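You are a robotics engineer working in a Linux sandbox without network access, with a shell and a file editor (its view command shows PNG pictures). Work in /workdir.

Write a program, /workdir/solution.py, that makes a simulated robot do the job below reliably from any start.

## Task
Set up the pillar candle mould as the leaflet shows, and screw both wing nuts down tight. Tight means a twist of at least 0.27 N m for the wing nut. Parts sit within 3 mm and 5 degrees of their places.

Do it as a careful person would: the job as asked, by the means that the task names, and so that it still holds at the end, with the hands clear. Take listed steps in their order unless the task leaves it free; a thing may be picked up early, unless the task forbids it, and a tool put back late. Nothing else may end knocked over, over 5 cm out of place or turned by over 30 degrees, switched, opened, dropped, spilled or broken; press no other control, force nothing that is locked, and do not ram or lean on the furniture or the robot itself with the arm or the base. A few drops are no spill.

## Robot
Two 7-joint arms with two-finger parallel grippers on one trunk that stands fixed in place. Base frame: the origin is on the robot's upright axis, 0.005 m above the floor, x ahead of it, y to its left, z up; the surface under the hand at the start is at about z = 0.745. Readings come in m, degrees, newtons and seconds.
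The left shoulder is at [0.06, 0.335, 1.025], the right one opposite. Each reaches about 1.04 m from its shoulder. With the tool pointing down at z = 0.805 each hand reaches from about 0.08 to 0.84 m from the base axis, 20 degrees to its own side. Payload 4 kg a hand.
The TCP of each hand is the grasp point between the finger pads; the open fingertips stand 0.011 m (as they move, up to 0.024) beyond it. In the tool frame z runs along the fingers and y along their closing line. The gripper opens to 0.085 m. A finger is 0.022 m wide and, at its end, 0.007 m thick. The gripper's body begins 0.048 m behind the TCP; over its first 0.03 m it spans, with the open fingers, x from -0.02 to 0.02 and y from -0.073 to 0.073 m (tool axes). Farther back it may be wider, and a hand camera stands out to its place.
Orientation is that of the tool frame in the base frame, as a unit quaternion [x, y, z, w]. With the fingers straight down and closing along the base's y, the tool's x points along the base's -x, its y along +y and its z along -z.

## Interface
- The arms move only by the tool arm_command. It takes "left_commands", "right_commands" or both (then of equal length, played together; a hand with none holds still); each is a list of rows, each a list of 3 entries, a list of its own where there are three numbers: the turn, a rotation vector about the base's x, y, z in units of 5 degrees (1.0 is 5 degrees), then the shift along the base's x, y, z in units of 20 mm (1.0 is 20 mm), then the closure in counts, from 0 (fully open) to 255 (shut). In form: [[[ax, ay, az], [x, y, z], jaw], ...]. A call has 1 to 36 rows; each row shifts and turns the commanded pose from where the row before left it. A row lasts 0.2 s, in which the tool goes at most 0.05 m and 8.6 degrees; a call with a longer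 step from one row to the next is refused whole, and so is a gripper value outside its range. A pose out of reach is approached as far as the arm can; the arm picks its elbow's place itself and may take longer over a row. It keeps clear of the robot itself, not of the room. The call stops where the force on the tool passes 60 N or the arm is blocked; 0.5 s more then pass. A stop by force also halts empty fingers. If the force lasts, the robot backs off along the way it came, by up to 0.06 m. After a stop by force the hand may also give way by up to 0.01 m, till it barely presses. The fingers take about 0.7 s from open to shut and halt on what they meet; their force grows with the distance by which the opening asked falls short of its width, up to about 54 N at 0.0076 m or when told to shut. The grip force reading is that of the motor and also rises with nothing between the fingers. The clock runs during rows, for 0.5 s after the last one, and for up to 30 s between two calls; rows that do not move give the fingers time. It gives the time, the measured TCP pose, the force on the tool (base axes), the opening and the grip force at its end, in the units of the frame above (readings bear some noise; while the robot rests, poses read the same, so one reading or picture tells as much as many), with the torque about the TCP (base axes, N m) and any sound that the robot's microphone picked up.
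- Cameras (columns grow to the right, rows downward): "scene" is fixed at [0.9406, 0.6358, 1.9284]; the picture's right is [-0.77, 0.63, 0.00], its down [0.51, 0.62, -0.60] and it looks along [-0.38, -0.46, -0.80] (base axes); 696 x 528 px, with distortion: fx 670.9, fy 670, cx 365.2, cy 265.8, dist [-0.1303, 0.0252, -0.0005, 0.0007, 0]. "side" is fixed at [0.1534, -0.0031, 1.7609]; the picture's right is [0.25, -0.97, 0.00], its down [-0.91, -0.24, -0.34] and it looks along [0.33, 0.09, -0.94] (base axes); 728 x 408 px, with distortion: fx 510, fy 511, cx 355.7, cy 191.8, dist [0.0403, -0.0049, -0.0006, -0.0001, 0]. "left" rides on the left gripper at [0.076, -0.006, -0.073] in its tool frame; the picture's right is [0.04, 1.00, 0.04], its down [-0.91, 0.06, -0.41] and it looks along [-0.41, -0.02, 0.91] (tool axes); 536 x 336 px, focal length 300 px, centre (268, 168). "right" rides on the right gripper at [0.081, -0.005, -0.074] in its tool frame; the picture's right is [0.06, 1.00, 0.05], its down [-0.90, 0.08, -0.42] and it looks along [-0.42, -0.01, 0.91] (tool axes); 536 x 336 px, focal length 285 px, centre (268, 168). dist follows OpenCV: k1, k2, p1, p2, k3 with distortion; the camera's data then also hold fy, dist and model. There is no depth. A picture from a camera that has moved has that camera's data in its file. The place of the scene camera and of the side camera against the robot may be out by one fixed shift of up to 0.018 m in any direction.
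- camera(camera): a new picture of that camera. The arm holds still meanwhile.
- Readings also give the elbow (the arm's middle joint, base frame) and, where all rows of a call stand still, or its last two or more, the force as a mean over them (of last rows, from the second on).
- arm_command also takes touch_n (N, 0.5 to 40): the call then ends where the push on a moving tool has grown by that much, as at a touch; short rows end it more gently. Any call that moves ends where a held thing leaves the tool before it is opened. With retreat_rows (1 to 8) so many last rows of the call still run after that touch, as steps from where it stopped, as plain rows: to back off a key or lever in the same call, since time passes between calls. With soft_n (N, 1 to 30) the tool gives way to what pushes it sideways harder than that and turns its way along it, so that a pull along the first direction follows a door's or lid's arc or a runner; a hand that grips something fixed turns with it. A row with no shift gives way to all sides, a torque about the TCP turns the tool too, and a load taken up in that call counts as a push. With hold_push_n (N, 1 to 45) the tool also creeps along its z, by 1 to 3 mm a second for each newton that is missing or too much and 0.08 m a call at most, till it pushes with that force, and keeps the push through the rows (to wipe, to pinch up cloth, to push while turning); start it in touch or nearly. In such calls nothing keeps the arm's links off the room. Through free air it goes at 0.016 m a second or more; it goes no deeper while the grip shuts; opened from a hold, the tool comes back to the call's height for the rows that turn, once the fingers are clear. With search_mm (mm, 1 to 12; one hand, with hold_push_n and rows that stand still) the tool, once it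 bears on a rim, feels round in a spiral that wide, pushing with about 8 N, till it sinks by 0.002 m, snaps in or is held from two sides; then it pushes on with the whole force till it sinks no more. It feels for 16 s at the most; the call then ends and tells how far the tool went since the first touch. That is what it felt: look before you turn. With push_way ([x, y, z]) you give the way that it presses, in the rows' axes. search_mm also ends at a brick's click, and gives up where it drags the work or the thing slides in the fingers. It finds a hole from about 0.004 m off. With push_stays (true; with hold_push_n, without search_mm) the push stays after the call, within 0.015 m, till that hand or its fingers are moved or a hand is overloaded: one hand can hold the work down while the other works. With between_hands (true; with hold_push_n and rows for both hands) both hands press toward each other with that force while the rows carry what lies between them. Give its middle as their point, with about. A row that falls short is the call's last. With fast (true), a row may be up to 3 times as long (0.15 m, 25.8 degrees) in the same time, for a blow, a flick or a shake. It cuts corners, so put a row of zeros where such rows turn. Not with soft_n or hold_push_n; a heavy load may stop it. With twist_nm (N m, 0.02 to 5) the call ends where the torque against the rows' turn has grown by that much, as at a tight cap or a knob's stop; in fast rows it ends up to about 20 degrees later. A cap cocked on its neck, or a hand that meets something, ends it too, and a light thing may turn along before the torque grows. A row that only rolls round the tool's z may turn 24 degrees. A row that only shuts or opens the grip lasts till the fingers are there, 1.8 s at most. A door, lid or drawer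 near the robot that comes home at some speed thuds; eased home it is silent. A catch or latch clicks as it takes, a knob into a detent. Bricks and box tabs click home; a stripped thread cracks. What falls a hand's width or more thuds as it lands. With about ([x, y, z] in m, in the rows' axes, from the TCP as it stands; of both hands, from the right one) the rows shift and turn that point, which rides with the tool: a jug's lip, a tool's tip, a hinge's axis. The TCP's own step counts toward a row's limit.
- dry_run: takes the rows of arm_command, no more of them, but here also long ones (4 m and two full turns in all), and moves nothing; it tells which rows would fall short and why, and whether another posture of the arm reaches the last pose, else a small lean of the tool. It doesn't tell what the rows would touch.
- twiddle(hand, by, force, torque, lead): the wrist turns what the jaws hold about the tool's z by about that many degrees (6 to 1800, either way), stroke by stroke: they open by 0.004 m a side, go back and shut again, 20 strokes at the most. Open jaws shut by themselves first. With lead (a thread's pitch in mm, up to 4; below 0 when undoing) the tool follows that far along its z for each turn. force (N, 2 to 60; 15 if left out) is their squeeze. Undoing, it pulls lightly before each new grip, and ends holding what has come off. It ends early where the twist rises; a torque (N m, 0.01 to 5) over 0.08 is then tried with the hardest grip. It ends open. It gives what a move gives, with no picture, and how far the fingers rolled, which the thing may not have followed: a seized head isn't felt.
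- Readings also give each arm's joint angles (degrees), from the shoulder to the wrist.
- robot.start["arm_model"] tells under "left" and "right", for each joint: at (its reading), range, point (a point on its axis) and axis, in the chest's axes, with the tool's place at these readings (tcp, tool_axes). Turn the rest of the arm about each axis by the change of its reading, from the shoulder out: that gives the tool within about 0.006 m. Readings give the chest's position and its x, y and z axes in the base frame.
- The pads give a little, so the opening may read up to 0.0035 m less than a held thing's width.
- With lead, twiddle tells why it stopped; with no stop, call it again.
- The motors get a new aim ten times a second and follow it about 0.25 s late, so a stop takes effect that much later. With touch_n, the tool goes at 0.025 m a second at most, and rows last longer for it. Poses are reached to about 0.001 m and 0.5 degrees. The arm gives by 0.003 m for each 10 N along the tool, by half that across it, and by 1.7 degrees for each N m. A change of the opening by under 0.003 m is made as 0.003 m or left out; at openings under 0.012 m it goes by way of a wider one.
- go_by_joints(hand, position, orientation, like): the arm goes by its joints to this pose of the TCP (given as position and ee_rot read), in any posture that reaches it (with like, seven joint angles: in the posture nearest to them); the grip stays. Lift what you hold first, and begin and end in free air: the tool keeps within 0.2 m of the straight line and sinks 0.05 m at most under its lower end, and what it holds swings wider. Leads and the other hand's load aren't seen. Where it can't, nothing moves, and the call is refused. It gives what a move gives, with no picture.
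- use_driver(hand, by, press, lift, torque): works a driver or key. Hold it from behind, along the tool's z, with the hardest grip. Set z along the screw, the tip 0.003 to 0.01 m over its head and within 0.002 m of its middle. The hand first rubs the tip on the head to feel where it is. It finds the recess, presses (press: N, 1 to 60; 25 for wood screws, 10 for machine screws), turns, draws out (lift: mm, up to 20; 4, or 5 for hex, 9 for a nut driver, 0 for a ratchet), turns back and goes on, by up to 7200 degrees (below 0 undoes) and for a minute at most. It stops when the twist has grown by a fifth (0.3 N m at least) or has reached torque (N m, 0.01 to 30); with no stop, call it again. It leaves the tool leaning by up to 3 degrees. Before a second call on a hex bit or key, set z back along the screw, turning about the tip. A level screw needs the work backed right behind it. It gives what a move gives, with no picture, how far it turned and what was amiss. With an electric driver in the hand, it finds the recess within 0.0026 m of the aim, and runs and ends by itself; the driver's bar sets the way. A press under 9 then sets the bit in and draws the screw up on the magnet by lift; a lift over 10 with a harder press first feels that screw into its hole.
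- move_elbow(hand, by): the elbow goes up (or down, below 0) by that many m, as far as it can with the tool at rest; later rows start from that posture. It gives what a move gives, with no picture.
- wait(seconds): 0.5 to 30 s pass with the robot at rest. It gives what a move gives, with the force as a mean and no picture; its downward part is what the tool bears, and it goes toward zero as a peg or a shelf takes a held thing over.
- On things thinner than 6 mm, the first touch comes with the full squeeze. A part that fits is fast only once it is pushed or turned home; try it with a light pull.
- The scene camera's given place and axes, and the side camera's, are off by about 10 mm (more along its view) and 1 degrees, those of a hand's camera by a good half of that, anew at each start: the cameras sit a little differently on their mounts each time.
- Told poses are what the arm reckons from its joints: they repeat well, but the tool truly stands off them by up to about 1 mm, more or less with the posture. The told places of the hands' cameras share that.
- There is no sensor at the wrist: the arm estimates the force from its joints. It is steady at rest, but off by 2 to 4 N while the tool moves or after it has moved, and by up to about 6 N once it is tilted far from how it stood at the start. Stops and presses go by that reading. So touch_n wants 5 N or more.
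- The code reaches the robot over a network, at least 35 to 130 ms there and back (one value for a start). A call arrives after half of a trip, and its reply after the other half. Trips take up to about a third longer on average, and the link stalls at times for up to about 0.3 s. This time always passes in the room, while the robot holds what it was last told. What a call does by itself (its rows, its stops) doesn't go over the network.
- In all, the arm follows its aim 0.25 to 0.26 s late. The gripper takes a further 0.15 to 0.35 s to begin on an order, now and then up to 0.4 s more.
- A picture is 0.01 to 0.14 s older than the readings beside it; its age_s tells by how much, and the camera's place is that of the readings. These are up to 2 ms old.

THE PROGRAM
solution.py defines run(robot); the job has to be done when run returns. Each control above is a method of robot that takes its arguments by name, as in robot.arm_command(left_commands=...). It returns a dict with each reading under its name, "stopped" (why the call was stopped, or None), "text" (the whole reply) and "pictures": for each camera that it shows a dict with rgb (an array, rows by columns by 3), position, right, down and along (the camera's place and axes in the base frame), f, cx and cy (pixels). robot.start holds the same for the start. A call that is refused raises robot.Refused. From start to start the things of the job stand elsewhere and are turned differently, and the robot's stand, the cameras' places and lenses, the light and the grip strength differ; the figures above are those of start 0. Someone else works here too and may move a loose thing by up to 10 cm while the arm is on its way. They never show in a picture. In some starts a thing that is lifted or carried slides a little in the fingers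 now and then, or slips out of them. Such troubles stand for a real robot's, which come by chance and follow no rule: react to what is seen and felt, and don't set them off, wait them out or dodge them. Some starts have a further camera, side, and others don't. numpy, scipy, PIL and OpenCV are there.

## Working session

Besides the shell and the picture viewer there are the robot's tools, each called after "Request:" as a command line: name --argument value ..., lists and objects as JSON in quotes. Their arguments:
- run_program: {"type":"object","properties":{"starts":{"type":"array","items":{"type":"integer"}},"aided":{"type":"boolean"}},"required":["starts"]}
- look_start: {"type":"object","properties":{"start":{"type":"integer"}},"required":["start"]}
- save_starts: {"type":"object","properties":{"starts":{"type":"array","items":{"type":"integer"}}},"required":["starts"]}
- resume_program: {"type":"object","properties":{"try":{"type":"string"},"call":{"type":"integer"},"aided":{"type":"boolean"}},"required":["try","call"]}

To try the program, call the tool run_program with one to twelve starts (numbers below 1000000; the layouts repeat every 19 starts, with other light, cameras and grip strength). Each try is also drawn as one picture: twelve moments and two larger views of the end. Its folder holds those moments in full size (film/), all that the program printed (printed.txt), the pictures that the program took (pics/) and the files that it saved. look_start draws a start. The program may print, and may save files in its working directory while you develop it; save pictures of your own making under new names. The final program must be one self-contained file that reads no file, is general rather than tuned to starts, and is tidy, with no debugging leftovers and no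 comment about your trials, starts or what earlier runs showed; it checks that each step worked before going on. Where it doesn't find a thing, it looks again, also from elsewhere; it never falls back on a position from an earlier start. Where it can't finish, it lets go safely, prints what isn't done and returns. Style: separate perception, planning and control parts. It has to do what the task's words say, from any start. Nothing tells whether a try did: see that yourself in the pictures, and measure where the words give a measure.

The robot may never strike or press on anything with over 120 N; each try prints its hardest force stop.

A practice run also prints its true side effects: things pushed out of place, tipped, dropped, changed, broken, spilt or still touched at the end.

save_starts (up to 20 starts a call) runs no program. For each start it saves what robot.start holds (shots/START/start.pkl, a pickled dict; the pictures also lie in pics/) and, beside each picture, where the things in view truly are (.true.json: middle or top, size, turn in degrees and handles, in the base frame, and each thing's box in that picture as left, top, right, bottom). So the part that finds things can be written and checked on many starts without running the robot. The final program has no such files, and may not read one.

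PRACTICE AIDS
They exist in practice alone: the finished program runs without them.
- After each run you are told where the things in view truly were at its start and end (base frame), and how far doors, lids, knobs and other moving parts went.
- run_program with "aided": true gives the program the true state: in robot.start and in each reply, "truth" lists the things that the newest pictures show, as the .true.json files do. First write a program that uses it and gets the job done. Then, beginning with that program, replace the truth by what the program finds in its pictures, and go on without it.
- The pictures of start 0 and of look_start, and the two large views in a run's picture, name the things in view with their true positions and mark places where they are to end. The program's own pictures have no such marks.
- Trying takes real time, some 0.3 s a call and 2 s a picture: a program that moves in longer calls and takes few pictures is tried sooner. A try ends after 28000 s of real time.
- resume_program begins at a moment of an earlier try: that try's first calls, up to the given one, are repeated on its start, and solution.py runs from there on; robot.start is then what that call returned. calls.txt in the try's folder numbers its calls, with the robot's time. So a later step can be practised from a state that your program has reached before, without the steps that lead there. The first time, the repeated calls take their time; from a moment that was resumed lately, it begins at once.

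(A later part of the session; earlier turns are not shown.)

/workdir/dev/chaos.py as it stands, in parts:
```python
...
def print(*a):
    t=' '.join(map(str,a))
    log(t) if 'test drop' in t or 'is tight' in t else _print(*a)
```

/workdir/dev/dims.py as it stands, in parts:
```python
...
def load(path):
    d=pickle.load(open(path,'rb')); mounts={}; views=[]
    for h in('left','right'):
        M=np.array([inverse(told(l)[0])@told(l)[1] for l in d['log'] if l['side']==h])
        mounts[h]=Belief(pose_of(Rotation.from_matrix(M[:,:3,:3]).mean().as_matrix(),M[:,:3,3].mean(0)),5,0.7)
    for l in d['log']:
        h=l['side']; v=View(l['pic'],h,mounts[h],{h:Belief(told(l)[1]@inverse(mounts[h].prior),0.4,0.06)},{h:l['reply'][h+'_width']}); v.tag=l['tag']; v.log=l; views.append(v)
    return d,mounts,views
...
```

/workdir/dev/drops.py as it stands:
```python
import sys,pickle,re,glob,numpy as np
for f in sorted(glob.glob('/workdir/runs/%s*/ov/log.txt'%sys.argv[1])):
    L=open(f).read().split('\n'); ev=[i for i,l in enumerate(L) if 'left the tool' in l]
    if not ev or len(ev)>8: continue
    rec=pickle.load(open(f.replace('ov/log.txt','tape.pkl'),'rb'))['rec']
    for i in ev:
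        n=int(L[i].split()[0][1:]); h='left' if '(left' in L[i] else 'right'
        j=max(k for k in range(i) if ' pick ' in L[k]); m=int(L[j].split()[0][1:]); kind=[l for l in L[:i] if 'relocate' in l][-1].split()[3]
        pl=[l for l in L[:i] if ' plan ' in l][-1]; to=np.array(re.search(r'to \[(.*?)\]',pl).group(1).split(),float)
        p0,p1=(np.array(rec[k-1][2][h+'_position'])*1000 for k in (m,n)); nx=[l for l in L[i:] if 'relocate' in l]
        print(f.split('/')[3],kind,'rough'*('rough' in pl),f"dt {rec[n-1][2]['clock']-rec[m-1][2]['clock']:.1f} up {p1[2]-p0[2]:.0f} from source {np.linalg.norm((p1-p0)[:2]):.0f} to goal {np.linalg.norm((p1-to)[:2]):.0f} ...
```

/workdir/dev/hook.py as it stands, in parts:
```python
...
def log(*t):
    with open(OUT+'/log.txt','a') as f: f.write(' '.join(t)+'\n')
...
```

Request:
run_program --starts '[76,77,78,79,80,81,82,83,84,85,86,87]' --aided true

```text
start 76: the program ran to its end; ended at 976 s after 623 calls; force stops 0; side effects: none; picture: runs/030_start76/film.png
truly, at the start (base frame, m): mould base middle [0.547, -0.068, 0.808], turned 105.0 degrees; wick pin middle [0.474, 0.194, 0.813], turned -152.0 degrees; mould half middle [0.492, 0.377, 0.804], turned 47.0 degrees; mould half middle [0.557, 0.354, 0.804], turned -4.0 degrees; clamp band middle [0.49, -0.258, 0.767], turned 121.0 degrees; top bar middle [0.698, -0.285, 0.77], turned 48.0 degrees; wing nut middle [0.536, -0.191, 0.763], turned -172.0 degrees; wing nut middle [0.627, -0.182, 0.762], turned 124.0 degrees; mould half board middle [0.59, 0.278, 0.751], turned -94.0 degrees; mould clamp board middle [0.612, -0.299, 0.755], turned -88.0 degrees
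truly, at the end (base frame, m): mould base middle [0.546, -0.068, 0.808], turned 105.0 degrees; wick pin middle [0.546, -0.068, 0.809], turned -166.0 degrees; mould half middle [0.55, -0.081, 0.804], turned -74.0 degrees; mould half middle [0.543, -0.055, 0.804], turned 106.0 degrees; clamp band middle [0.547, -0.068, 0.81], turned -74.0 degrees; top bar middle [0.547, -0.068, 0.857], turned 106.0 degrees; wing nut middle [0.531, -0.011, 0.872], turned 73.0 degrees; wing nut middle [0.562, -0.125, 0.872], turned 69.0 degrees
#432 A wing nut is tight.
#618 A wing nut is tight.
#623 The mould is set up and both wing nuts are tight.

start 77: the program ran to its end; ended at 975 s after 628 calls; force stops 0; side effects: none; picture: runs/030_start77/film.png
truly, at the start (base frame, m): mould base middle [0.517, -0.042, 0.814], turned -172.0 degrees; wick pin middle [0.644, 0.299, 0.818], turned 12.0 degrees; mould half middle [0.42, 0.142, 0.81], turned 107.0 degrees; mould half middle [0.646, 0.2, 0.81], turned 118.0 degrees; clamp band middle [0.376, -0.263, 0.773], turned -147.0 degrees; top bar middle [0.575, -0.351, 0.775], turned -85.0 degrees; wing nut middle [0.501, -0.445, 0.768], turned 140.0 degrees; wing nut middle [0.441, -0.384, 0.768], turned -98.0 degrees; mould clamp board middle [0.49, -0.359, 0.76], turned -85.0 degrees; mould half board middle [0.551, 0.225, 0.756], turned -107.0 degrees; mould leaflet middle [0.782, -0.105, 0.883], turned -96.0 degrees
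truly, at the end (base frame, m): mould base middle [0.517, -0.042, 0.814], turned -172.0 degrees; wick pin middle [0.517, -0.042, 0.816], turned -57.0 degrees; mould half middle [0.531, -0.04, 0.811], turned 8.0 degrees; mould half middle [0.504, -0.044, 0.811], turned -172.0 degrees; clamp band middle [0.518, -0.042, 0.817], turned -172.0 degrees; top bar middle [0.517, -0.042, 0.864], turned -172.0 degrees; wing nut middle [0.457, -0.05, 0.88], turned -13.0 degrees; wing nut middle [0.577, -0.034, 0.88], turned 171.0 degrees
#70 Setback: the part left the fingers.
#95 Setback: the part left the fingers.
#456 A wing nut is tight.
#623 A wing nut is tight.
#628 The mould is set up and both wing nuts are tight.

start 78: the program ran to its end; ended at 1188 s after 713 calls; force stops 0; side effects: none; picture: runs/030_start78/film.png
truly, at the start (base frame, m): mould base middle [0.551, 0.136, 0.812], turned -145.0 degrees; wick pin middle [0.53, 0.468, 0.816], turned 166.0 degrees; mould half middle [0.392, 0.373, 0.807], turned 97.0 degrees; mould half middle [0.542, 0.336, 0.807], turned 140.0 degrees; clamp band middle [0.446, -0.133, 0.77], turned 146.0 degrees; top bar middle [0.627, -0.139, 0.772], turned -90.0 degrees; wing nut middle [0.456, -0.25, 0.765], turned -106.0 degrees; wing nut middle [0.533, -0.252, 0.765], turned 70.0 degrees; mould clamp board middle [0.546, -0.139, 0.758], turned -90.0 degrees; mould half board middle [0.48, 0.449, 0.753], turned -84.0 degrees; mould leaflet middle [0.783, 0.179, 0.881], turned -83.0 degrees
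truly, at the end (base frame, m): mould base middle [0.549, 0.139, 0.812], turned -147.0 degrees; wick pin middle [0.549, 0.139, 0.813], turned 139.0 degrees; mould half middle [0.56, 0.147, 0.808], turned 33.0 degrees; mould half middle [0.537, 0.132, 0.808], turned -147.0 degrees; clamp band middle [0.549, 0.139, 0.814], turned -147.0 degrees; top bar middle [0.548, 0.139, 0.862], turned -147.0 degrees; wing nut middle [0.599, 0.172, 0.877], turned -9.0 degrees; wing nut middle [0.498, 0.107, 0.877], turned 53.0 degrees
#473 A wing nut is tight.
#708 A wing nut is tight.
#713 The mould is set up and both wing nuts are tight.

start 79: the program ran to its end; ended at 966 s after 602 calls; force stops 0; side effects: none; picture: runs/030_start79/film.png
truly, at the start (base frame, m): mould base middle [0.544, -0.131, 0.819], turned 72.0 degrees; wick pin middle [0.66, 0.142, 0.824], turned 87.0 degrees; mould half middle [0.533, 0.188, 0.815], turned 35.0 degrees; mould half middle [0.501, 0.105, 0.815], turned -120.0 degrees; clamp band middle [0.417, -0.278, 0.779], turned 124.0 degrees; top bar middle [0.579, -0.395, 0.782], turned 42.0 degrees; wing nut middle [0.632, -0.434, 0.774], turned 94.0 degrees; wing nut middle [0.515, -0.395, 0.774], turned -23.0 degrees; mould clamp board middle [0.512, -0.379, 0.767], turned -108.0 degrees; mould half board middle [0.566, 0.188, 0.762], turned -110.0 degrees
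truly, at the end (base frame, m): mould base middle [0.543, -0.133, 0.819], turned 63.0 degrees; wick pin middle [0.543, -0.133, 0.82], turned 43.0 degrees; mould half middle [0.549, -0.121, 0.816], turned 63.0 degrees; mould half middle [0.537, -0.145, 0.816], turned -117.0 degrees; clamp band middle [0.543, -0.133, 0.821], turned -117.0 degrees; top bar middle [0.543, -0.133, 0.868], turned 63.0 degrees; wing nut middle [0.516, -0.186, 0.883], turned -65.0 degrees; wing nut middle [0.57, -0.081, 0.883], turned 128.0 degrees
#405 A wing nut is tight.
#597 A wing nut is tight.
#602 The mould is set up and both wing nuts are tight.

start 80: the program ran to its end; ended at 1017 s after 647 calls; force stops 0; side effects: none; picture: runs/030_start80/film.png
truly, at the start (base frame, m): mould base middle [0.464, -0.015, 0.824], turned -151.0 degrees; wick pin middle [0.542, 0.374, 0.829], turned -9.0 degrees; mould half middle [0.417, 0.239, 0.819], turned 13.0 degrees; mould half middle [0.432, 0.408, 0.819], turned 145.0 degrees; clamp band middle [0.441, -0.267, 0.78], turned 76.0 degrees; top bar middle [0.559, -0.299, 0.78], turned -157.0 degrees; wing nut middle [0.362, -0.29, 0.775], turned 83.0 degrees; wing nut middle [0.611, -0.347, 0.764], turned 23.0 degrees; mould half board middle [0.519, 0.282, 0.763], turned -94.0 degrees; mould leaflet middle [0.787, -0.016, 0.89], turned -96.0 degrees; mould clamp board middle [0.481, -0.267, 0.767], turned -104.0 degrees
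truly, at the end (base frame, m): mould base middle [0.465, -0.015, 0.824], turned -152.0 degrees; wick pin middle [0.465, -0.014, 0.826], turned -71.0 degrees; mould half middle [0.478, -0.007, 0.821], turned 28.0 degrees; mould half middle [0.453, -0.021, 0.821], turned -152.0 degrees; clamp band middle [0.465, -0.014, 0.827], turned 28.0 degrees; top bar middle [0.465, -0.015, 0.877], turned -152.0 degrees; wing nut middle [0.521, 0.015, 0.893], turned -59.0 degrees; wing nut middle [0.409, -0.044, 0.893], turned 126.0 degrees; mould clamp board middle [0.48, -0.267, 0.767], turned -105.0 degrees
#424 A wing nut is tight.
#643 A wing nut is tight.
#647 The mould is set up and both wing nuts are tight.

start 81: the program ran to its end; ended at 3034 s after 1301 calls; force stops 0; side effects: none; picture: runs/030_start81/film.png
truly, at the start (base frame, m): mould base middle [0.64, 0.13, 0.805], turned 149.0 degrees; wick pin middle [0.462, 0.272, 0.81], turned 93.0 degrees; mould half middle [0.57, 0.487, 0.802], turned -93.0 degrees; mould half middle [0.503, 0.374, 0.802], turned -168.0 degrees; clamp band middle [0.466, -0.118, 0.765], turned -22.0 degrees; top bar middle [0.681, -0.135, 0.768], turned -94.0 degrees; wing nut middle [0.637, -0.256, 0.761], turned -5.0 degrees; wing nut middle [0.576, -0.118, 0.761], turned -130.0 degrees; mould half board middle [0.54, 0.401, 0.749], turned -80.0 degrees; mould clamp board middle [0.601, -0.13, 0.753], turned -94.0 degrees; mould leaflet middle [0.872, 0.152, 0.876], turned -85.0 degrees
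truly, at the end (base frame, m): mould base middle [0.64, 0.13, 0.805], turned 149.0 degrees; wick pin middle [0.64, 0.129, 0.807], turned 41.0 degrees; mould half middle [0.629, 0.136, 0.802], turned 149.0 degrees; mould half middle [0.169, 0.754, 0.107], turned 132.0 degrees; clamp band middle [0.466, -0.118, 0.765], turned -22.0 degrees; top bar middle [0.681, -0.135, 0.768], turned -94.0 degrees; wing nut middle [0.637, -0.256, 0.761], turned -5.0 degrees; wing nut middle [0.576, -0.118, 0.761], turned -130.0 degrees; mould half board middle [0.54, 0.401, 0.749], turned -80.0 degrees
#74 Setback: the part left the fingers.
#110 Setback: the arm fell short of its aim.
#168 Setback: the part left the fingers.
#263 Setback: the part left the fingers.
#290 Setback: the half is not where it was thought to be.
#351 Setback: the part left the fingers.
#434 Setback: the half is not where it was thought to be.
#526 Setback: the half is not where it was thought to be.
#621 Setback: the half is not where it was thought to be.
#717 Setback: the half is not where it was thought to be.
#807 Setback: the half is not where it was thought to be.
#892 Setback: the half is not where it was thought to be.
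#984 Setback: the half is not where it was thought to be.
#1067 Setback: the half is not where it was thought to be.
#1158 Setback: the half is not where it was thought to be.
#1254 Setback: the half is not where it was thought to be.
#1301 CRASH RuntimeError('too many calls')

start 82: the program ran to its end; ended at 945 s after 618 calls; force stops 0; side effects: none; picture: runs/030_start82/film.png
truly, at the start (base frame, m): mould base middle [0.492, 0.053, 0.814], turned 114.0 degrees; wick pin middle [0.384, 0.384, 0.818], turned -74.0 degrees; mould half middle [0.4, 0.226, 0.81], turned 104.0 degrees; mould half middle [0.516, 0.202, 0.81], turned -116.0 degrees; clamp band middle [0.476, -0.378, 0.773], turned -90.0 degrees; top bar middle [0.611, -0.253, 0.775], turned -73.0 degrees; wing nut middle [0.573, -0.382, 0.769], turned 103.0 degrees; wing nut middle [0.512, -0.147, 0.767], turned 150.0 degrees; mould half board middle [0.494, 0.329, 0.758], turned -79.0 degrees; mould clamp board middle [0.544, -0.276, 0.761], turned -80.0 degrees; mould leaflet middle [0.793, 0.038, 0.885], turned -84.0 degrees
truly, at the end (base frame, m): mould base middle [0.488, 0.052, 0.814], turned 114.0 degrees; wick pin middle [0.488, 0.052, 0.815], turned -97.0 degrees; mould half middle [0.483, 0.064, 0.81], turned 114.0 degrees; mould half middle [0.494, 0.04, 0.81], turned -66.0 degrees; clamp band middle [0.488, 0.052, 0.816], turned -66.0 degrees; top bar middle [0.488, 0.052, 0.862], turned -66.0 degrees; wing nut middle [0.464, 0.105, 0.877], turned -162.0 degrees; wing nut middle [0.511, -0.001, 0.877], turned 118.0 degrees
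#407 A wing nut is tight.
#613 A wing nut is tight.
#618 The mould is set up and both wing nuts are tight.

start 83: the program ran to its end; ended at 1301 s after 807 calls; force stops 0; side effects: none; picture: runs/030_start83/film.png
truly, at the start (base frame, m): mould base middle [0.608, -0.101, 0.808], turned 161.0 degrees; wick pin middle [0.683, 0.164, 0.813], turned -101.0 degrees; mould half middle [0.531, 0.287, 0.804], turned -38.0 degrees; mould half middle [0.595, 0.032, 0.759], turned 64.0 degrees; clamp band middle [0.486, -0.426, 0.768], turned 35.0 degrees; top bar middle [0.626, -0.369, 0.771], turned -91.0 degrees; wing nut middle [0.597, -0.227, 0.755], turned 48.0 degrees; wing nut middle [0.403, -0.432, 0.754], turned 74.0 degrees; mould half board middle [0.603, 0.239, 0.751], turned -98.0 degrees; mould clamp board middle [0.549, -0.367, 0.756], turned -91.0 degrees; mould leaflet middle [0.843, -0.091, 0.878], turned -99.0 degrees
truly, at the end (base frame, m): mould base middle [0.609, -0.101, 0.808], turned 161.0 degrees; wick pin middle [0.609, -0.101, 0.809], turned -130.0 degrees; mould half middle [0.621, -0.106, 0.805], turned -19.0 degrees; mould half middle [0.596, -0.097, 0.805], turned 161.0 degrees; clamp band middle [0.609, -0.101, 0.81], turned -19.0 degrees; top bar middle [0.609, -0.101, 0.857], turned 161.0 degrees; wing nut middle [0.553, -0.082, 0.872], turned 71.0 degrees; wing nut middle [0.665, -0.121, 0.872], turned -122.0 degrees
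#82 Setback: the part left the fingers.
#363 Setback: the nut is not where it was thought to be.
#604 A wing nut is tight.
#802 A wing nut is tight.
#807 The mould is set up and both wing nuts are tight.

start 84: the program ran to its end; ended at 888 s after 567 calls; force stops 0; side effects: none; picture: runs/030_start84/film.png
truly, at the start (base frame, m): mould base middle [0.518, -0.137, 0.822], turned 160.0 degrees; wick pin middle [0.557, 0.172, 0.827], turned 50.0 degrees; mould half middle [0.565, 0.061, 0.818], turned -48.0 degrees; mould half middle [0.432, 0.245, 0.818], turned -98.0 degrees; clamp band middle [0.352, -0.443, 0.781], turned 147.0 degrees; top bar middle [0.559, -0.368, 0.784], turned 86.0 degrees; wing nut middle [0.443, -0.289, 0.776], turned -143.0 degrees; wing nut middle [0.424, -0.411, 0.776], turned -134.0 degrees; mould clamp board middle [0.47, -0.393, 0.768], turned -72.0 degrees; mould half board middle [0.464, 0.148, 0.764], turned -82.0 degrees; mould leaflet middle [0.751, -0.119, 0.891], turned -91.0 degrees
truly, at the end (base frame, m): mould base middle [0.518, -0.138, 0.822], turned 159.0 degrees; wick pin middle [0.518, -0.138, 0.824], turned 12.0 degrees; mould half middle [0.531, -0.143, 0.819], turned -21.0 degrees; mould half middle [0.505, -0.133, 0.819], turned 159.0 degrees; clamp band middle [0.518, -0.138, 0.825], turned 159.0 degrees; top bar middle [0.518, -0.138, 0.873], turned -21.0 degrees; wing nut middle [0.575, -0.16, 0.888], turned -112.0 degrees; wing nut middle [0.461, -0.117, 0.888], turned -97.0 degrees; black bag middle [0.188, 0.714, 0.957], its own corners [[0.053, 0.52, 0.957], [0.316, 0.516, 0.959], [0.323, 0.916, 0.956], [0.059, 0.92, 0.956]], 100% lying open; mould clamp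 board middle [0.47, -0.393, 0.768], turned -72.0 degrees
#388 A wing nut is tight.
#562 A wing nut is tight.
#567 The mould is set up and both wing nuts are tight.

start 85: the program ran to its end; ended at 1030 s after 661 calls; force stops 0; side effects: none; picture: runs/030_start85/film.png
truly, at the start (base frame, m): mould base middle [0.577, 0.153, 0.808], turned -164.0 degrees; wick pin middle [0.412, 0.509, 0.814], turned 102.0 degrees; mould half middle [0.517, 0.48, 0.806], turned -84.0 degrees; mould half middle [0.578, 0.329, 0.806], turned -119.0 degrees; clamp band middle [0.453, -0.232, 0.77], turned 61.0 degrees; top bar middle [0.681, -0.182, 0.773], turned -76.0 degrees; wing nut middle [0.474, -0.161, 0.765], turned 169.0 degrees; wing nut middle [0.574, -0.162, 0.766], turned 99.0 degrees; mould clamp board middle [0.598, -0.202, 0.758], turned -76.0 degrees; mould half board middle [0.532, 0.434, 0.754], turned -97.0 degrees; mould leaflet middle [0.838, 0.043, 0.881], turned -85.0 degrees
truly, at the end (base frame, m): mould base middle [0.57, 0.156, 0.808], turned -164.0 degrees; wick pin middle [0.569, 0.156, 0.81], turned 71.0 degrees; mould half middle [0.582, 0.16, 0.805], turned 16.0 degrees; mould half middle [0.557, 0.153, 0.805], turned -164.0 degrees; clamp band middle [0.569, 0.156, 0.811], turned -164.0 degrees; top bar middle [0.569, 0.157, 0.856], turned -165.0 degrees; wing nut middle [0.514, 0.141, 0.871], turned 140.0 degrees; wing nut middle [0.625, 0.171, 0.871], turned 85.0 degrees
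#447 A wing nut is tight.
#656 A wing nut is tight.
#661 The mould is set up and both wing nuts are tight.

start 86: the program ran to its end; ended at 1049 s after 645 calls; force stops 0; side effects: none; picture: runs/030_start86/film.png
truly, at the start (base frame, m): mould base middle [0.441, -0.041, 0.815], turned -100.0 degrees; wick pin middle [0.396, 0.144, 0.82], turned -162.0 degrees; mould half middle [0.521, 0.188, 0.81], turned -33.0 degrees; mould half middle [0.567, 0.322, 0.81], turned 44.0 degrees; clamp band middle [0.396, -0.226, 0.769], turned 133.0 degrees; top bar middle [0.5, -0.344, 0.769], turned 24.0 degrees; wing nut middle [0.433, -0.468, 0.764], turned -2.0 degrees; wing nut middle [0.518, -0.239, 0.763], turned -88.0 degrees; mould half board middle [0.472, 0.222, 0.754], turned -105.0 degrees; mould clamp board middle [0.43, -0.355, 0.757], turned -99.0 degrees; mould leaflet middle [0.716, -0.101, 0.881], turned -92.0 degrees
truly, at the end (base frame, m): mould base middle [0.441, -0.041, 0.815], turned -100.0 degrees; wick pin middle [0.441, -0.042, 0.817], turned 173.0 degrees; mould half middle [0.444, -0.027, 0.812], turned 80.0 degrees; mould half middle [0.439, -0.055, 0.812], turned -100.0 degrees; clamp band middle [0.441, -0.04, 0.818], turned -100.0 degrees; top bar middle [0.442, -0.041, 0.868], turned 80.0 degrees; wing nut middle [0.452, 0.021, 0.884], turned 52.0 degrees; wing nut middle [0.43, -0.104, 0.884], turned -25.0 degrees; mould clamp board middle [0.43, -0.355, 0.757], turned -99.0 degrees
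#419 A wing nut is tight.
#641 A wing nut is tight.
#645 The mould is set up and both wing nuts are tight.

start 87: the program ran to its end; ended at 925 s after 576 calls; force stops 0; side effects: none; picture: runs/030_start87/film.png
truly, at the start (base frame, m): mould base middle [0.444, -0.151, 0.819], turned -122.0 degrees; wick pin middle [0.387, 0.237, 0.823], turned 26.0 degrees; mould half middle [0.598, 0.148, 0.814], turned -2.0 degrees; mould half middle [0.374, 0.133, 0.814], turned 44.0 degrees; clamp band middle [0.516, -0.329, 0.776], turned -98.0 degrees; top bar middle [0.55, -0.461, 0.776], turned -137.0 degrees; wing nut middle [0.387, -0.409, 0.772], turned 49.0 degrees; wing nut middle [0.429, -0.496, 0.772], turned 15.0 degrees; mould clamp board middle [0.473, -0.44, 0.764], turned -93.0 degrees; mould half board middle [0.478, 0.145, 0.76], turned -97.0 degrees; mould leaflet middle [0.757, -0.151, 0.888], turned -94.0 degrees
truly, at the end (base frame, m): mould base middle [0.445, -0.15, 0.819], turned -123.0 degrees; wick pin middle [0.444, -0.151, 0.82], turned 5.0 degrees; mould half middle [0.437, -0.162, 0.816], turned -124.0 degrees; mould half middle [0.452, -0.139, 0.816], turned 57.0 degrees; clamp band middle [0.444, -0.15, 0.821], turned -124.0 degrees; top bar middle [0.445, -0.151, 0.869], turned -123.0 degrees; wing nut middle [0.478, -0.1, 0.885], turned -160.0 degrees; wing nut middle [0.411, -0.201, 0.885], turned 4.0 degrees; black bag middle [0.231, 0.713, 0.953], its own corners [[0.087, 0.526, 0.953], [0.35, 0.51, 0.956], [0.375, 0.908, 0.953], [0.112, 0.925, 0.953]], 100% lying open
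#395 A wing nut is tight.
#571 A wing nut is tight.
#576 The mould is set up and both wing nuts are tight.
```

```bash
cd /workdir; cat > dev/p.sh <<'E'
#!/bin/bash
# p.sh RUN from to : the log between two calls
awk -v a=$2 -v b=$3 '{ if (substr($1,1,1)=="#") n=substr($1,2)+0; if (n>=a && n<=b) print }' /workdir/runs/$1/ov/log.txt | grep -v "stock \[\]" | cut -c1-${4:-150}
E
chmod +x dev/p.sh; dev/p.sh 030_start81 98 125; echo ...;  dev/p.sh 030_start81 245 360; python3 dev/drops.py 030; python3 dev/drops.py 029; cat > /tmp/c.py <<'E'
import pickle,numpy as np,sys
np.set_printoptions(precision=0,suppress=True,linewidth=200)
d=pickle.load(open(f'runs/{sys.argv[1]}/tape.pkl','rb')); h=sys.argv[4]
for i,(n,k,r) in enumerate(d['rec'],1):
    if int(sys.argv[2])<=i<=int(sys.argv[3]) and not isinstance(r,str) and n!='camera': print(i,n[:3],r['clock'],np.array(r[h+'_position'])*1e3,np.array(r[h+'_joint angles']),np.array(r[h+'_ft_force']),r[h+'_width'],len(k.get(h+'_commands',[])),np.array(k['position'])*1e3 if 'position' in k else np.sum([x[1] for x in k[h+'_commands']],0)*20,(r['stopped'] or '')[:30])
E
cp /tmp/c.py dev/c.py; python3 dev/c.py 030_start81 107 111 left; python3 dev/c.py 030_start81 346 353 left
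```

```text
#102 181s relocate pin 0.71 2 moved [-0.4 -0.1 0.9] err [-1. 0.2 -2.5] t96/94
#102 181s plan left w3.8 lean 43>53 seat None to [602. 356. 754.6] t0 2s
#106 194s confirm True 0.68 [0.3 0.2 0.5] err [-0.7 0.4 -2.] t95/94
#107 195s !! left hand out of reach, approached as far as the arm can:row 2 (row 2: joint 4 at its end (1 is at the shoulder); short by 0.001 m and 4.
#109 199s pick w3.6 [-0.8 0.2 0.8]
Setback: the arm fell short of its aim.
#113 207s feel True [0.8 0.1 4.1] f [-0.4 -0.7 1.]
#115 210s !! left hand out of reach, approached as far as the arm can:row 3 (row 3: joint 4 at its end (1 is at the shoulder); short by 0.003 m and 0.
...
#246 398s seat True half 0.80 [-0.7 0.5 0.6] err [-0.6 -0.4 0.2] t0/0 mould True 0.79 [0.3 -0. 0.5] 0.1 err [-0.4 -0.5 -0.5] pin 0.84
A half is in its seat.
#252 403s relocate half 0.73 2 moved [0.1 -0. 0.5] err [0.2 0.2 -0.3] t0/0
#252 403s plan left w46.9 lean 0>0 seat 1 to [639.9 129.3 754.8] t0 0s
#258 417s confirm True 0.74 [-0.5 0.6 -0.1] err [-0.3 0.8 -0.4] t0/0
#261 422s pick w46.8 [0.1 -0. 0.1]
#263 432s !! stopped:stopped (left hand): the held thing left the tool; the commanded pose is now the measured one
Setback: the part left the fingers.
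#272 442s stock ['half [638.3 130.2] t0']
#278 456s seat False half 0.72 [-12.5 -0.5 0.2] err [0.1 0.5 -0.3] t1/0 mould True 0.76 [0.2 -0.1 0.2] 0.1 err [-0.3 -0.4 -0.6] pin 0.74
#278 456s relocate half 0.44 2 moved [-10.1 12.3 -3.8] err [-20.5 17.9 -3.9] t178/0
#284 473s seat False half 0.54 [-11.7 0.4 0.6] err [-1.1 0.1 0.1] t0/0 mould True 0.75 [0. 0.1 -0.1] -0.1 err [-0.4 -0.5 -0.7] pin 0.75
#284 473s relocate half 0.36 3 moved [10.4 -5.4 -0.6] err [-0. 0.2 -0.7] t178/0
#290 490s seat False half 0.81 [-12.2 -0.2 0.4] err [-0.4 0.3 -0.2] t0/0 mould True 0.73 [-0. 0.1 -0.] -0.0 err [-0.4 -0.5 -0.7] pin 0.80
#290 490s relocate half 0.38 4 moved [20.8 36. -34.2] err [23.4 -33.4 2.8] t94/85
Setback: the half is not where it was thought to be.
#297 510s stock ['half [626.8 205.2] t92']
#303 519s seat False half 0.79 [-12. 0.5 0.6] err [-0.7 -0.2 0.1] t1/0 mould True 0.81 [0.2 -0.1 0.3] 0.0 err [-0.2 -0.5 -0.5] pin 0.77
#303 519s relocate half 0.77 2 moved [0. -0.4 0.1] err [-0.7 -0.2 0.1] t0/0
#303 519s plan left w46.9 lean 0>0 seat 0 to [639.5 129.6 754.8] t0 0s
#309 526s confirm True 0.82 [0.1 0.7 -0.1] err [-0.5 0.5 0.1] t0/0
#312 531s pick w46.8 [-0.1 0.4 0.2]
#317 542s load half 0.90 [0.7 0. -0.2] [-0.2 0.1 -0.] err [-0.1 -0.6 -0.5] t0/0
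#317 542s mould True 0.69 [0.1 0. -0.5] 0.0 err [-0.3 -0.5 -1.]
#319 544s feel True [0.4 0.1 5.] f [0.6 -0.6 1.]
#329 555s seat True half 0.80 [-0.3 0.4 0.5] err [-0.7 0.1 0.1] t0/0 mould True 0.80 [0. -0.1 0.5] -0.0 err [-0.2 -0.4 -0.5] pin 0.86
A half is in its seat.
#337 566s seat False half 0.69 [35.9 -60.5 -37.] err [-0.1 -0.1 -0.9] t93/87 mould True 0.73 [-0. 0. -0.4] -0.1 err [-0.3 -0.4 -0.9] pin 0.46 half 0.7
#337 566s relocate half 0.61 2 moved [-0.7 0.6 -2.2] err [-2.9 -1.2 -3.2] t93/87
#337 566s plan left w46.9 lean 45>53 seat None to [561.4 352.6 754.6] t0 1s
#343 585s confirm True 0.64 [0.5 -0.8 0.7] err [-2.3 -1.9 -2.6] t93/87
#348 592s pick w49.2 [-0.5 -0.4 0.3]
#351 601s !! stopped:stopped (left hand): the held thing left the tool; the commanded pose is now the measured one heard:thud
Setback: the part left the fingers.
#352 603s !! heard:thud
030_start77 pin  dt 3.2 up 114 from source 0 to goal 363 t0/0
030_start77 pin  dt 2.5 up 61 from source 0 to goal 363 t0/0
030_start81 pin  dt 6.4 up 34 from source 229 to goal 1 t96/94
030_start81 pin  dt 3.8 up 21 from source 225 to goal 1 t0/0
030_start81 half  dt 10.0 up 59 from source 156 to goal 126 t178/0
030_start81 half  dt 9.8 up 127 from source 186 to goal 121 t90/0
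030_start83 pin  dt 2.7 up 20 from source 1 to goal 274 t0/0
029_start59 bar rough dt 51.2 up -11 from source 167 to goal 164 t0/0
029_start62 half  dt 3.7 up 19 from source 103 to goal 177 t0/0
029_start69 half  dt 3.9 up 61 from source 94 to goal 217 t0/0
029_start69 half  dt 1.5 up 57 from source 1 to goal 128 t0/0
029_start69 band  dt 2.7 up 127 from source 0 to goal 123 t90/90
029_start75 half  dt 1.6 up 50 from source 1 to goal 143 t90/90
107 arm 195.1 [691. 293. 817.] [-12.  87. -18.   2. -16. 114. 126.] [-1. -1. -0.] 0.014 2 [-0. -1.  1.] 
108 arm 198.0 [670. 259. 773.] [-12.  79. -13.  31. -21.  94. 132.] [-1. -0. -2.] 0.014 12 [-21. -35. -44.] 
109 arm 199.2 [670. 259. 772.] [-12.  79. -13.  31. -21.  94. 132.] [-0. -0. -1.] 0.0036 1 [0. 0. 0.] 
110 arm 202.4 [670. 259. 912.] [-12.  68. -15.  29. -22. 103. 126.] [-1. -1. -3.] 0.0036 12 [  0.   0. 140.] 
111 go_ 203.7 [670. 260. 807.] [-10.  80. -13.  22. -19. 103. 126.] [-1. -2. -2.] 0.0036 0 [671. 259. 807.] 
346 arm 588.9 [608. 240. 775.] [-24.  56. -17.  95. -51.  40. 101.] [ 1. -2.  5.] 0.0576 2 [ 0.  0. -7.] 
347 arm 589.6 [606. 239. 776.] [-24.  56. -17.  95. -51.  40. 100.] [ 1. -2. -2.] 0.0572 1 [0. 0. 4.] 
348 arm 591.5 [606. 239. 776.] [-24.  56. -17.  95. -51.  40. 100.] [ 1. -3. -2.] 0.0492 1 [0. 0. 0.] 
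349 arm 596.0 [606. 239. 997.] [-22.  34. -12.  88. -43.  63.  76.] [ 1. -3. -4.] 0.0492 19 [  0.   0. 220.] 
350 go_ 599.7 [442. 306. 900.] [ -8.  32. -21.  96.  14.  70.  63.] [-0. -1. -2.] 0.0492 0 [442. 306. 900.] 
351 go_ 601.3 [443. 328. 904.] [ -6.  32. -23.  98.  24.  71.  60.] [-0.  1.  0.] 0.0384 0 [560. 349. 996.] stopped (left hand): the held 
352 arm 602.6 [443. 328. 904.] [ -6.  32. -23.  97.  24.  71.  60.] [-0.  0.  0.] 0.0572 1 [0. 0. 0.] 
353 arm 603.8 [451. 319. 937.] [ -5.  31. -24.  93.  22.  77.  62.] [-1. -0. -1.] 0.0572 3 [ 8. -9. 34.] 
```

```bash
cd /workdir; wc -l dev/src/*.py; cat dev/mk.sh; cat dev/src/f1_ways.py
```

```text
   103 dev/src/a_geometry.py
   142 dev/src/b_shape.py
   218 dev/src/c_parts.py
   261 dev/src/d1_fit.py
   128 dev/src/d2_table.py
   174 dev/src/d3_find.py
   204 dev/src/d4_scene.py
    95 dev/src/e_kinematics.py
   118 dev/src/f1_ways.py
   227 dev/src/f2_grasps.py
   147 dev/src/g_arm.py
   105 dev/src/h1_crew.py
   215 dev/src/h2_handling.py
   157 dev/src/i_job.py
  2294 total
#!/bin/bash
# mk.sh [plain | resume-try calls]
cd /workdir; cat dev/src/*.py > solution.py
if [ "$1" != plain ]; then
  cat dev/hook.py >> solution.py
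  if [ -n "$1" ]; then echo "RESUME=('$1',$2)" >> solution.py; else echo "RESUME=None" >> solution.py; fi
  [ -f dev/extra.py ] && cat dev/extra.py >> solution.py
fi
python3 -c "exec(open('solution.py').read())" && wc -l solution.py
DOWN = turn(Y, 180)


def hand_is_clear(tool, width, bodies, margin, load=None):
    return not (touches(fingers(width), tool, bodies, margin) or touches(PALM, tool, bodies, margin + 3 * MM)
                or (load and touches(load.shape, tool @ load.pose, bodies, margin)))


def between(start, end, share):
    """A pose on the straight way from start to end."""
    return start @ nudge(twist_of(inverse(start) @ end) * share)


def line_is_clear(start, end, width, bodies, margin, load=None):
    count = int(apart(start, end)[0] / 0.015) + 1
    return all(hand_is_clear(between(start, end, (i + 1) / count), width, bodies, margin, load) for i in range(count))


def within_reach(kinematics, tool):
    """The pose, leant toward the shoulder as little as the arm needs to reach it; None if no lean will do."""
    axis = unit(np.cross(tool[:3, 3] - kinematics.shoulder, Z))
    leant = [about(tool[:3, 3], turn(axis, angle)) @ tool for angle in (0, 2, 5, 9, 15, 24)]
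    reached = np.isfinite(kinematics.solve(leant)[1])
    return leant[reached.argmax()] if reached.any() else None


@dataclass
class Route:
    """Straight up to first, through the postures of the way to last, and straight down to the goal."""
    first: np.ndarray
    way: np.ndarray
    last: np.ndarray
    goal: np.ndarray


def find_route(arm, goal, bodies, before=None):
    """The lowest clear route to the goal, from where the arm is or from the end of the route before; or None."""
    kinematics, goal = arm.kinematics, within_reach(arm.kinematics, goal)
    if goal is None:
        return None
    start, joints = (before.goal, before.way[-1]) if before else (arm.aim, arm.joints)
    posture = kinematics.solve([goal], joints)[0][0]
    for level in np.arange(min(start[2, 3], goal[2, 3]), 1.25, 0.02):
        first, last = (pose if pose[2, 3] >= level else within_reach(kinematics, at_height(pose, level))
                       for pose in (start, goal))
        if first is None or last is None:
            break
        begin = joints if first is start else kinematics.solve([first], joints, stride=5)[0][0]
        end = posture if last is goal else kinematics.solve([last], posture, stride=5)[0][0]
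        way = np.linspace(begin, end, int(abs(end - begin).max() / 2.5) + 3)
        if all(hand_is_clear(kinematics.forward(step), arm.width, bodies, 12 * MM, arm.load) for step in way):
            if last is goal or line_is_clear(goal, last, arm.width, bodies, 0.5 * MM, arm.load):
                return Route(first, way, last, goal)
    return None


def find_routes(arm, goal, bodies, table):
    """Routes that lead to the goal one after the other. A load is kept low and away from the table's edge."""
    def exposure(routes):
        tools = [arm.aim, *(arm.kinematics.forward(step) for route in routes for step in route.way), goal]
        places = np.array([apply(tool, arm.load.middle) for tool in tools])
        harm = places[:, 2] - places[[0, -1], 2].min() + 0.03
        harm *= np.interp(Plan.at(table.from_edge, places), (0, 0.04, 0.1), (10, 3, 1))
        return np.linalg.norm(np.diff(places, axis=0), axis=1) @ (harm[1:] + harm[:-1]) * (9 + len(routes))

    direct = find_route(arm, goal, bodies)
    if not direct or not arm.load:
        return direct and [direct]
    options, back = [[direct]], (arm.aim - goal)[:3, 3] * [1, 1, 0]
    for angle in range(-80, 81, 20) if np.linalg.norm(back) > 0.16 else ():
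        beside = shift(0.14 * apply(turn(Z, angle), unit(back))) @ at_height(goal, arm.aim[2, 3])
        low = find_route(arm, beside, bodies)
        if low:
            low.goal = low.last
            options.append([low, find_route(arm, goal, bodies, low)])
    return min(filter(all, options), key=exposure)


@lru_cache(maxsize=None)
def viewing_attitudes():
    leans = [np.eye(4)] + [turn(heading(way), lean) for lean in (20, 40) for way in range(0, 360, 45)]
    return np.array([lean @ turn(Z, roll) @ DOWN for lean in leans for roll in range(0, 360, 30)])


def viewpoints(arm, target, distance, slant, bodies, earlier=(), asides=(-0.4, 0, 0.4), marks=None):
    """Clear tool poses, best first, from which the camera sees the target at about this distance and slant.

    They differ from the earlier views. The asides tell how far off the picture's middle the target may
    lie, and the marks are points that should not be hidden.
    """
    mount, tools, costs = arm.mount.pose, [], []
    for aside, stretch in itertools.product(asides, (1, 1.3, 1.7)):
        tool = viewing_attitudes().copy()
        ray = tool[:, :3, :3] @ mount[:3, :3] @ unit(np.array([aside, -0.1, 1]))
        tool[:, :3, 3] = target - ray * distance * stretch - tool[:, :3, :3] @ mount[:3, 3]
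        cost = ((np.degrees(np.arccos(-ray[:, 2])) - slant) / 15) ** 2 + 5 * (stretch - 1) + abs(aside) / 4
        for view in earlier:
            parallax = np.degrees(np.arccos(np.clip(ray @ unit(target - view.pose[:3, 3]), -1, 1)))
            cost += 8 * np.clip(1 - parallax / 50, 0, 1) ** 2
        tools.append(tool)
        costs.append(cost)
    tools, costs = np.concatenate(tools), np.concatenate(costs)
    costs += arm.kinematics.solve(tools, arm.joints, stride=60)[1]
    marks = target[None] if marks is None else marks
    queue = sorted((cost, False, i) for i, cost in enumerate(costs) if np.isfinite(cost))
    while queue:
        cost, checked, i = heapq.heappop(queue)
        if checked:
            yield tools[i]
        elif hand_is_clear(tools[i], arm.width, bodies, 16 * MM, arm.load):
            eye, hidden = (tools[i] @ mount)[:3, 3], np.zeros(len(marks), bool)
            for body in bodies:
                local = inverse(body.pose)
                if body.shape.distance(apply(local, marks), MM) > -MM / 2:
                    hidden |= body.shape.hides(apply(local, eye), apply(local, marks), -2 * MM)
            heapq.heappush(queue, (cost + 8 * hidden.mean(), True, i))
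```

```bash
cd /workdir; cat dev/src/h2_handling.py
```

```text
class Handler:
    """Picks one part up with one arm, and puts it down or into its seat."""

    def __init__(self, crew, part, transfer):
        self.crew, self.scene, self.part, self.kind = crew, crew.scene, part, crew.scene.kit[part.kind]
        self.arm, self.grasp, self.target = transfer.arm, transfer.grasp, transfer.target

    def pick(self, views):
        arm, grasp, part = self.arm, self.grasp, self.part
        back = shift(-Z * grasp.standoff)
        self.crew.use(arm)
        arm.set_opening(grasp.opening)
        self.crew.travel(arm, part.pose @ grasp.tool @ back)
        if not self.scene.confirm(part, arm.look(), views):
            raise Trouble(f"the {part.kind} is no longer where it was")
        tool, arm.aim = part.pose @ grasp.tool, arm.pose
        arm.feel(tool @ back)
        if self._reach(tool):
            arm.set_opening(grasp.width - self.kind.squeeze)
        if not (arm.opening < grasp.width and grasp.fits(arm.width)):
            self.let_go()
            raise Trouble(f"the fingers did not get the {part.kind}")
        sag = twist_of(inverse(arm.pose) @ tool) * [1, 0, 1, 0, 1, 0]
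        arm.load = part.at(nudge(sag) @ inverse(grasp.tool), held=True)
        self.scene.loose.remove(part)

    def _reach(self, tool):
        """Brings the open fingers round the part. Where they come close to the ground, they feel for it first."""
        arm, grasp = self.arm, self.grasp
        grounds = [body for body in self.scene.obstacles() if body.kind in GROUNDS]
        spares = [spare for spare in np.arange(0.25, 2.6, 0.25) * MM
                  if touches(fingers(grasp.width), shift(-Z * spare) @ tool, grounds, 0)]
        if not spares:
            arm.feel(tool)
            return apart(arm.pose, tool)[0] < 2.5 * MM
        lift = spares[0] - 0.9 * MM + (fingertip(grasp.opening) - fingertip(grasp.width)) * tool[2, 2]
        if not arm.feel(shift(Z * 2 * MM) @ tool):
            arm.feel(shift(-Z * (lift + 4 * MM)) @ tool)
        if arm.pose[2, 3] + lift > tool[2, 3] + 3 * MM:
            return False
        arm.line(at_height(tool, arm.pose[2, 3] + lift))
        return True

    def set_down(self, pose, rest):
        """Lowers the part to about this pose till it stands on something, and lets go for it to come to rest."""
        tool = pose @ inverse(self.arm.load.pose)
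        self.crew.travel(self.arm, shift(Z * 0.015) @ tool)
        self.arm.feel(shift(-Z * 4 * MM) @ tool)
        self.let_go(rest)

    def put_back(self):
        """Returns the part to where it lay or, if there is no way, lowers it where it is."""
        try:
            self.set_down(self.part.pose, self.part.pose)
        except NoWay:
            self.arm.feel(at_height(self.arm.aim, self.scene.table.height))
            self.let_go()

    def insert(self):
        """Lowers the part into its seat, guided by pictures that show both."""
        arm, kind, scene = self.arm, self.kind, self.scene
        seat = inverse(scene.base.pose) @ self.target.pose
        entry = kind.seats[self.target.seat][:3, :3] @ kind.entry

        def tool(offset):
            return scene.base.pose @ shift(offset) @ seat @ inverse(arm.load.pose)

        def home():
            return arm.pose[2, 3] < tool(Z * (5 if kind.screwed else 2.8) * MM)[2, 3]

        if kind.screwed:
            seat = seat @ turn(Z, arm.kinematics.roll_of(tool(entry)) + STROKE_END)
        self.crew.travel(arm, tool(entry))
        missed = False
        for _ in range(5):
            self._look()
            distance, angle = apart(arm.pose, tool(entry))
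            if distance > 5 * MM or angle > 5:
                self.crew.travel(arm, tool(entry))
                continue
            arm.aim = arm.pose
            arm.move(tool(entry * Z), 4 * MM)
            arm.feel(tool(-Z * 4 * MM))
            if missed and not home() and not kind.screwed:
                arm.grope()
                arm.feel(at_height(arm.aim, tool(-Z * 4 * MM)[2, 3]))
            if home():
                return
            missed = True
            arm.line(at_height(arm.aim, tool(entry)[2, 3]), 0.01)
        raise Trouble(f"the {kind.name} does not go into its seat")

    def _look(self):
        arm, scene = self.arm, self.scene
        view = arm.look()
        arm.load = scene.follow_load(view, arm.load)
        if not (scene.follow_mould([view], [arm.load])
                or scene.follow_mould(self.crew.look_over(scene.base.middle, 2, arms=[arm]), [arm.load])):
            raise Trouble("the mould is not where it was")

    def start_thread(self):
        """Turns the nut, which the fingers have just set on its stud, into the thread and opens them."""
        arm, seat = self.arm, self.target.seat
        held, arm.load = arm.load.pose, None
        self.scene.mount(self.kind, seat, arm.pose @ held)
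        arm.ease()
        arm.spin(STROKE_END - arm.roll, 15, hold_push_n=5)
        arm.aim = arm.pose
        self.scene.mount(self.kind, seat, arm.pose @ held)
        arm.set_opening(self.grasp.opening)

    def let_go(self, rest=None):
        """Opens and withdraws the fingers; what they held counts as loose until it has been looked at."""
        arm = self.arm
        if arm.load:
            self.scene.loose.insert(0, self.part.at(arm.pose @ arm.load.pose if rest is None else rest))
            arm.load = None
        arm.ease()
        arm.set_opening(self.grasp.opening)
        arm.line(arm.aim @ shift(-Z * self.grasp.standoff), 0.012)
        self.crew.rise(arm, CLEAR)
        arm.set_opening(WIDE_OPEN)


STROKE_END, ROLL_LIMIT = 90, 160
TIGHT, TWIST_NOISE = 0.27, 0.11
FIRM_PUSH = 36


class Screwing:
    """Screws one wing nut down by half turns.

    The pads grip the wings' flat sides and the fingertips push on the hub, so that the loose base stays put.
    """

    def __init__(self, crew, arm, seat):
        self.crew, self.scene, self.kind, self.arm, self.seat = crew, crew.scene, crew.scene.kit["nut"], arm, seat
        mm = self.scene.scale * MM
        self.hold, self.opening = shift(Z * (13 * mm + fingertip(3 * mm))) @ DOWN, 39 * mm + 2 * GAP
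        self.nut, self.lead = self.scene.base.pose @ self.scene.on_base["nut", seat], PITCH * mm / 360
        self.thread_left = min((THREAD_TOP - BAR_TOP) * mm, self.nut[2, 3] - self.scene.bar_top())
        self.idle_twists, self.seated = [TWIST_NOISE], False

    def finish(self):
        arm = self.arm
        if arm.opening == WIDE_OPEN:
            self.crew.use(arm)
            arm.set_opening(self.opening)
            self.crew.travel(arm, shift(Z * 0.025) @ self._wound_back() @ self.hold)
        for _ in range(26):
            self._grip()
            start = arm.roll
            self.seated = self.seated or self._run_down()
            tight = self.seated and self._tighten()
            self.thread_left -= (arm.roll - start) * self.lead
            self._note_nut(shift(-Z * (arm.roll - start) * self.lead) @ self.nut @ turn(Z, start - arm.roll))
            arm.ease()
            arm.set_opening(self.opening)
            if tight:
                return
        raise Trouble("the wing nut does not get tight")

    def _note_nut(self, pose):
        self.nut = pose
        self.scene.mount(self.kind, self.seat, pose)

    def _wound_back(self):
        """Of the nut's two like poses the one that leaves the hand the longer stroke."""
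        return min((self.nut @ same for same in self.kind.symmetries),
                   key=lambda nut: (self.arm.kinematics.roll_of(nut @ self.hold) + ROLL_LIMIT - 15) % 360)

    def _grip(self):
        """Turns the open fingers back, centres them on the nut by a picture and shuts them on its wings."""
        arm, scene, nut = self.arm, self.scene, self._wound_back()
        arm.spin(arm.kinematics.roll_of(nut @ self.hold) - arm.roll, 22.5)
        view = arm.look()
        scene.follow_mould([view])
        self.nut = scene.follow_nut(view, self.seat, nut)
        for lift in (0, 2, 4):
            arm.aim = arm.pose
            arm.feel(shift(Z * lift * MM) @ self.nut @ self.hold)
            arm.set_opening(0)
            if MM < arm.width < 7 * MM:
                return
            arm.set_opening(self.opening)
        del scene.mounted["nut", self.seat]
        raise Lost("the wing nut is not on its stud", self.nut[:3, 3])

    def _run_down(self):
        """Turns the nut on by one stroke, slowly once it nears the bar; tells whether it met a twist."""
        arm = self.arm
        near = min(self.nut[2, 3] - self.scene.bar_top(), self.thread_left) < 2 * MM
        arm.press(FIRM_PUSH if near else 12)
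        degrees = min(180, STROKE_END - arm.roll)
        if arm.spin(degrees, 8 if near else 20, degrees * self.lead, twist_nm=0.3):
            return True
        self.idle_twists.append(arm.torque[2])
        return False

    def _tighten(self):
        """Turns on in small steps; tells whether the twist came to be over the one asked for beyond doubt."""
        arm, twists = self.arm, []
        arm.press(FIRM_PUSH)
        while self.seated and arm.roll < ROLL_LIMIT:
            arm.spin(4, 2)
            twists.append(arm.torque[2] - np.median(self.idle_twists))
            if any(np.mean(twists[-count:]) > TIGHT + 3 * TWIST_NOISE / np.sqrt(count)
                   for count in range(3, len(twists) + 1)):
                return True
            self.seated = len(twists) < 6 or np.mean(twists[-4:]) > 0.15
            if self.seated and len(twists) == 9:
                arm.press(12)
        return False
```

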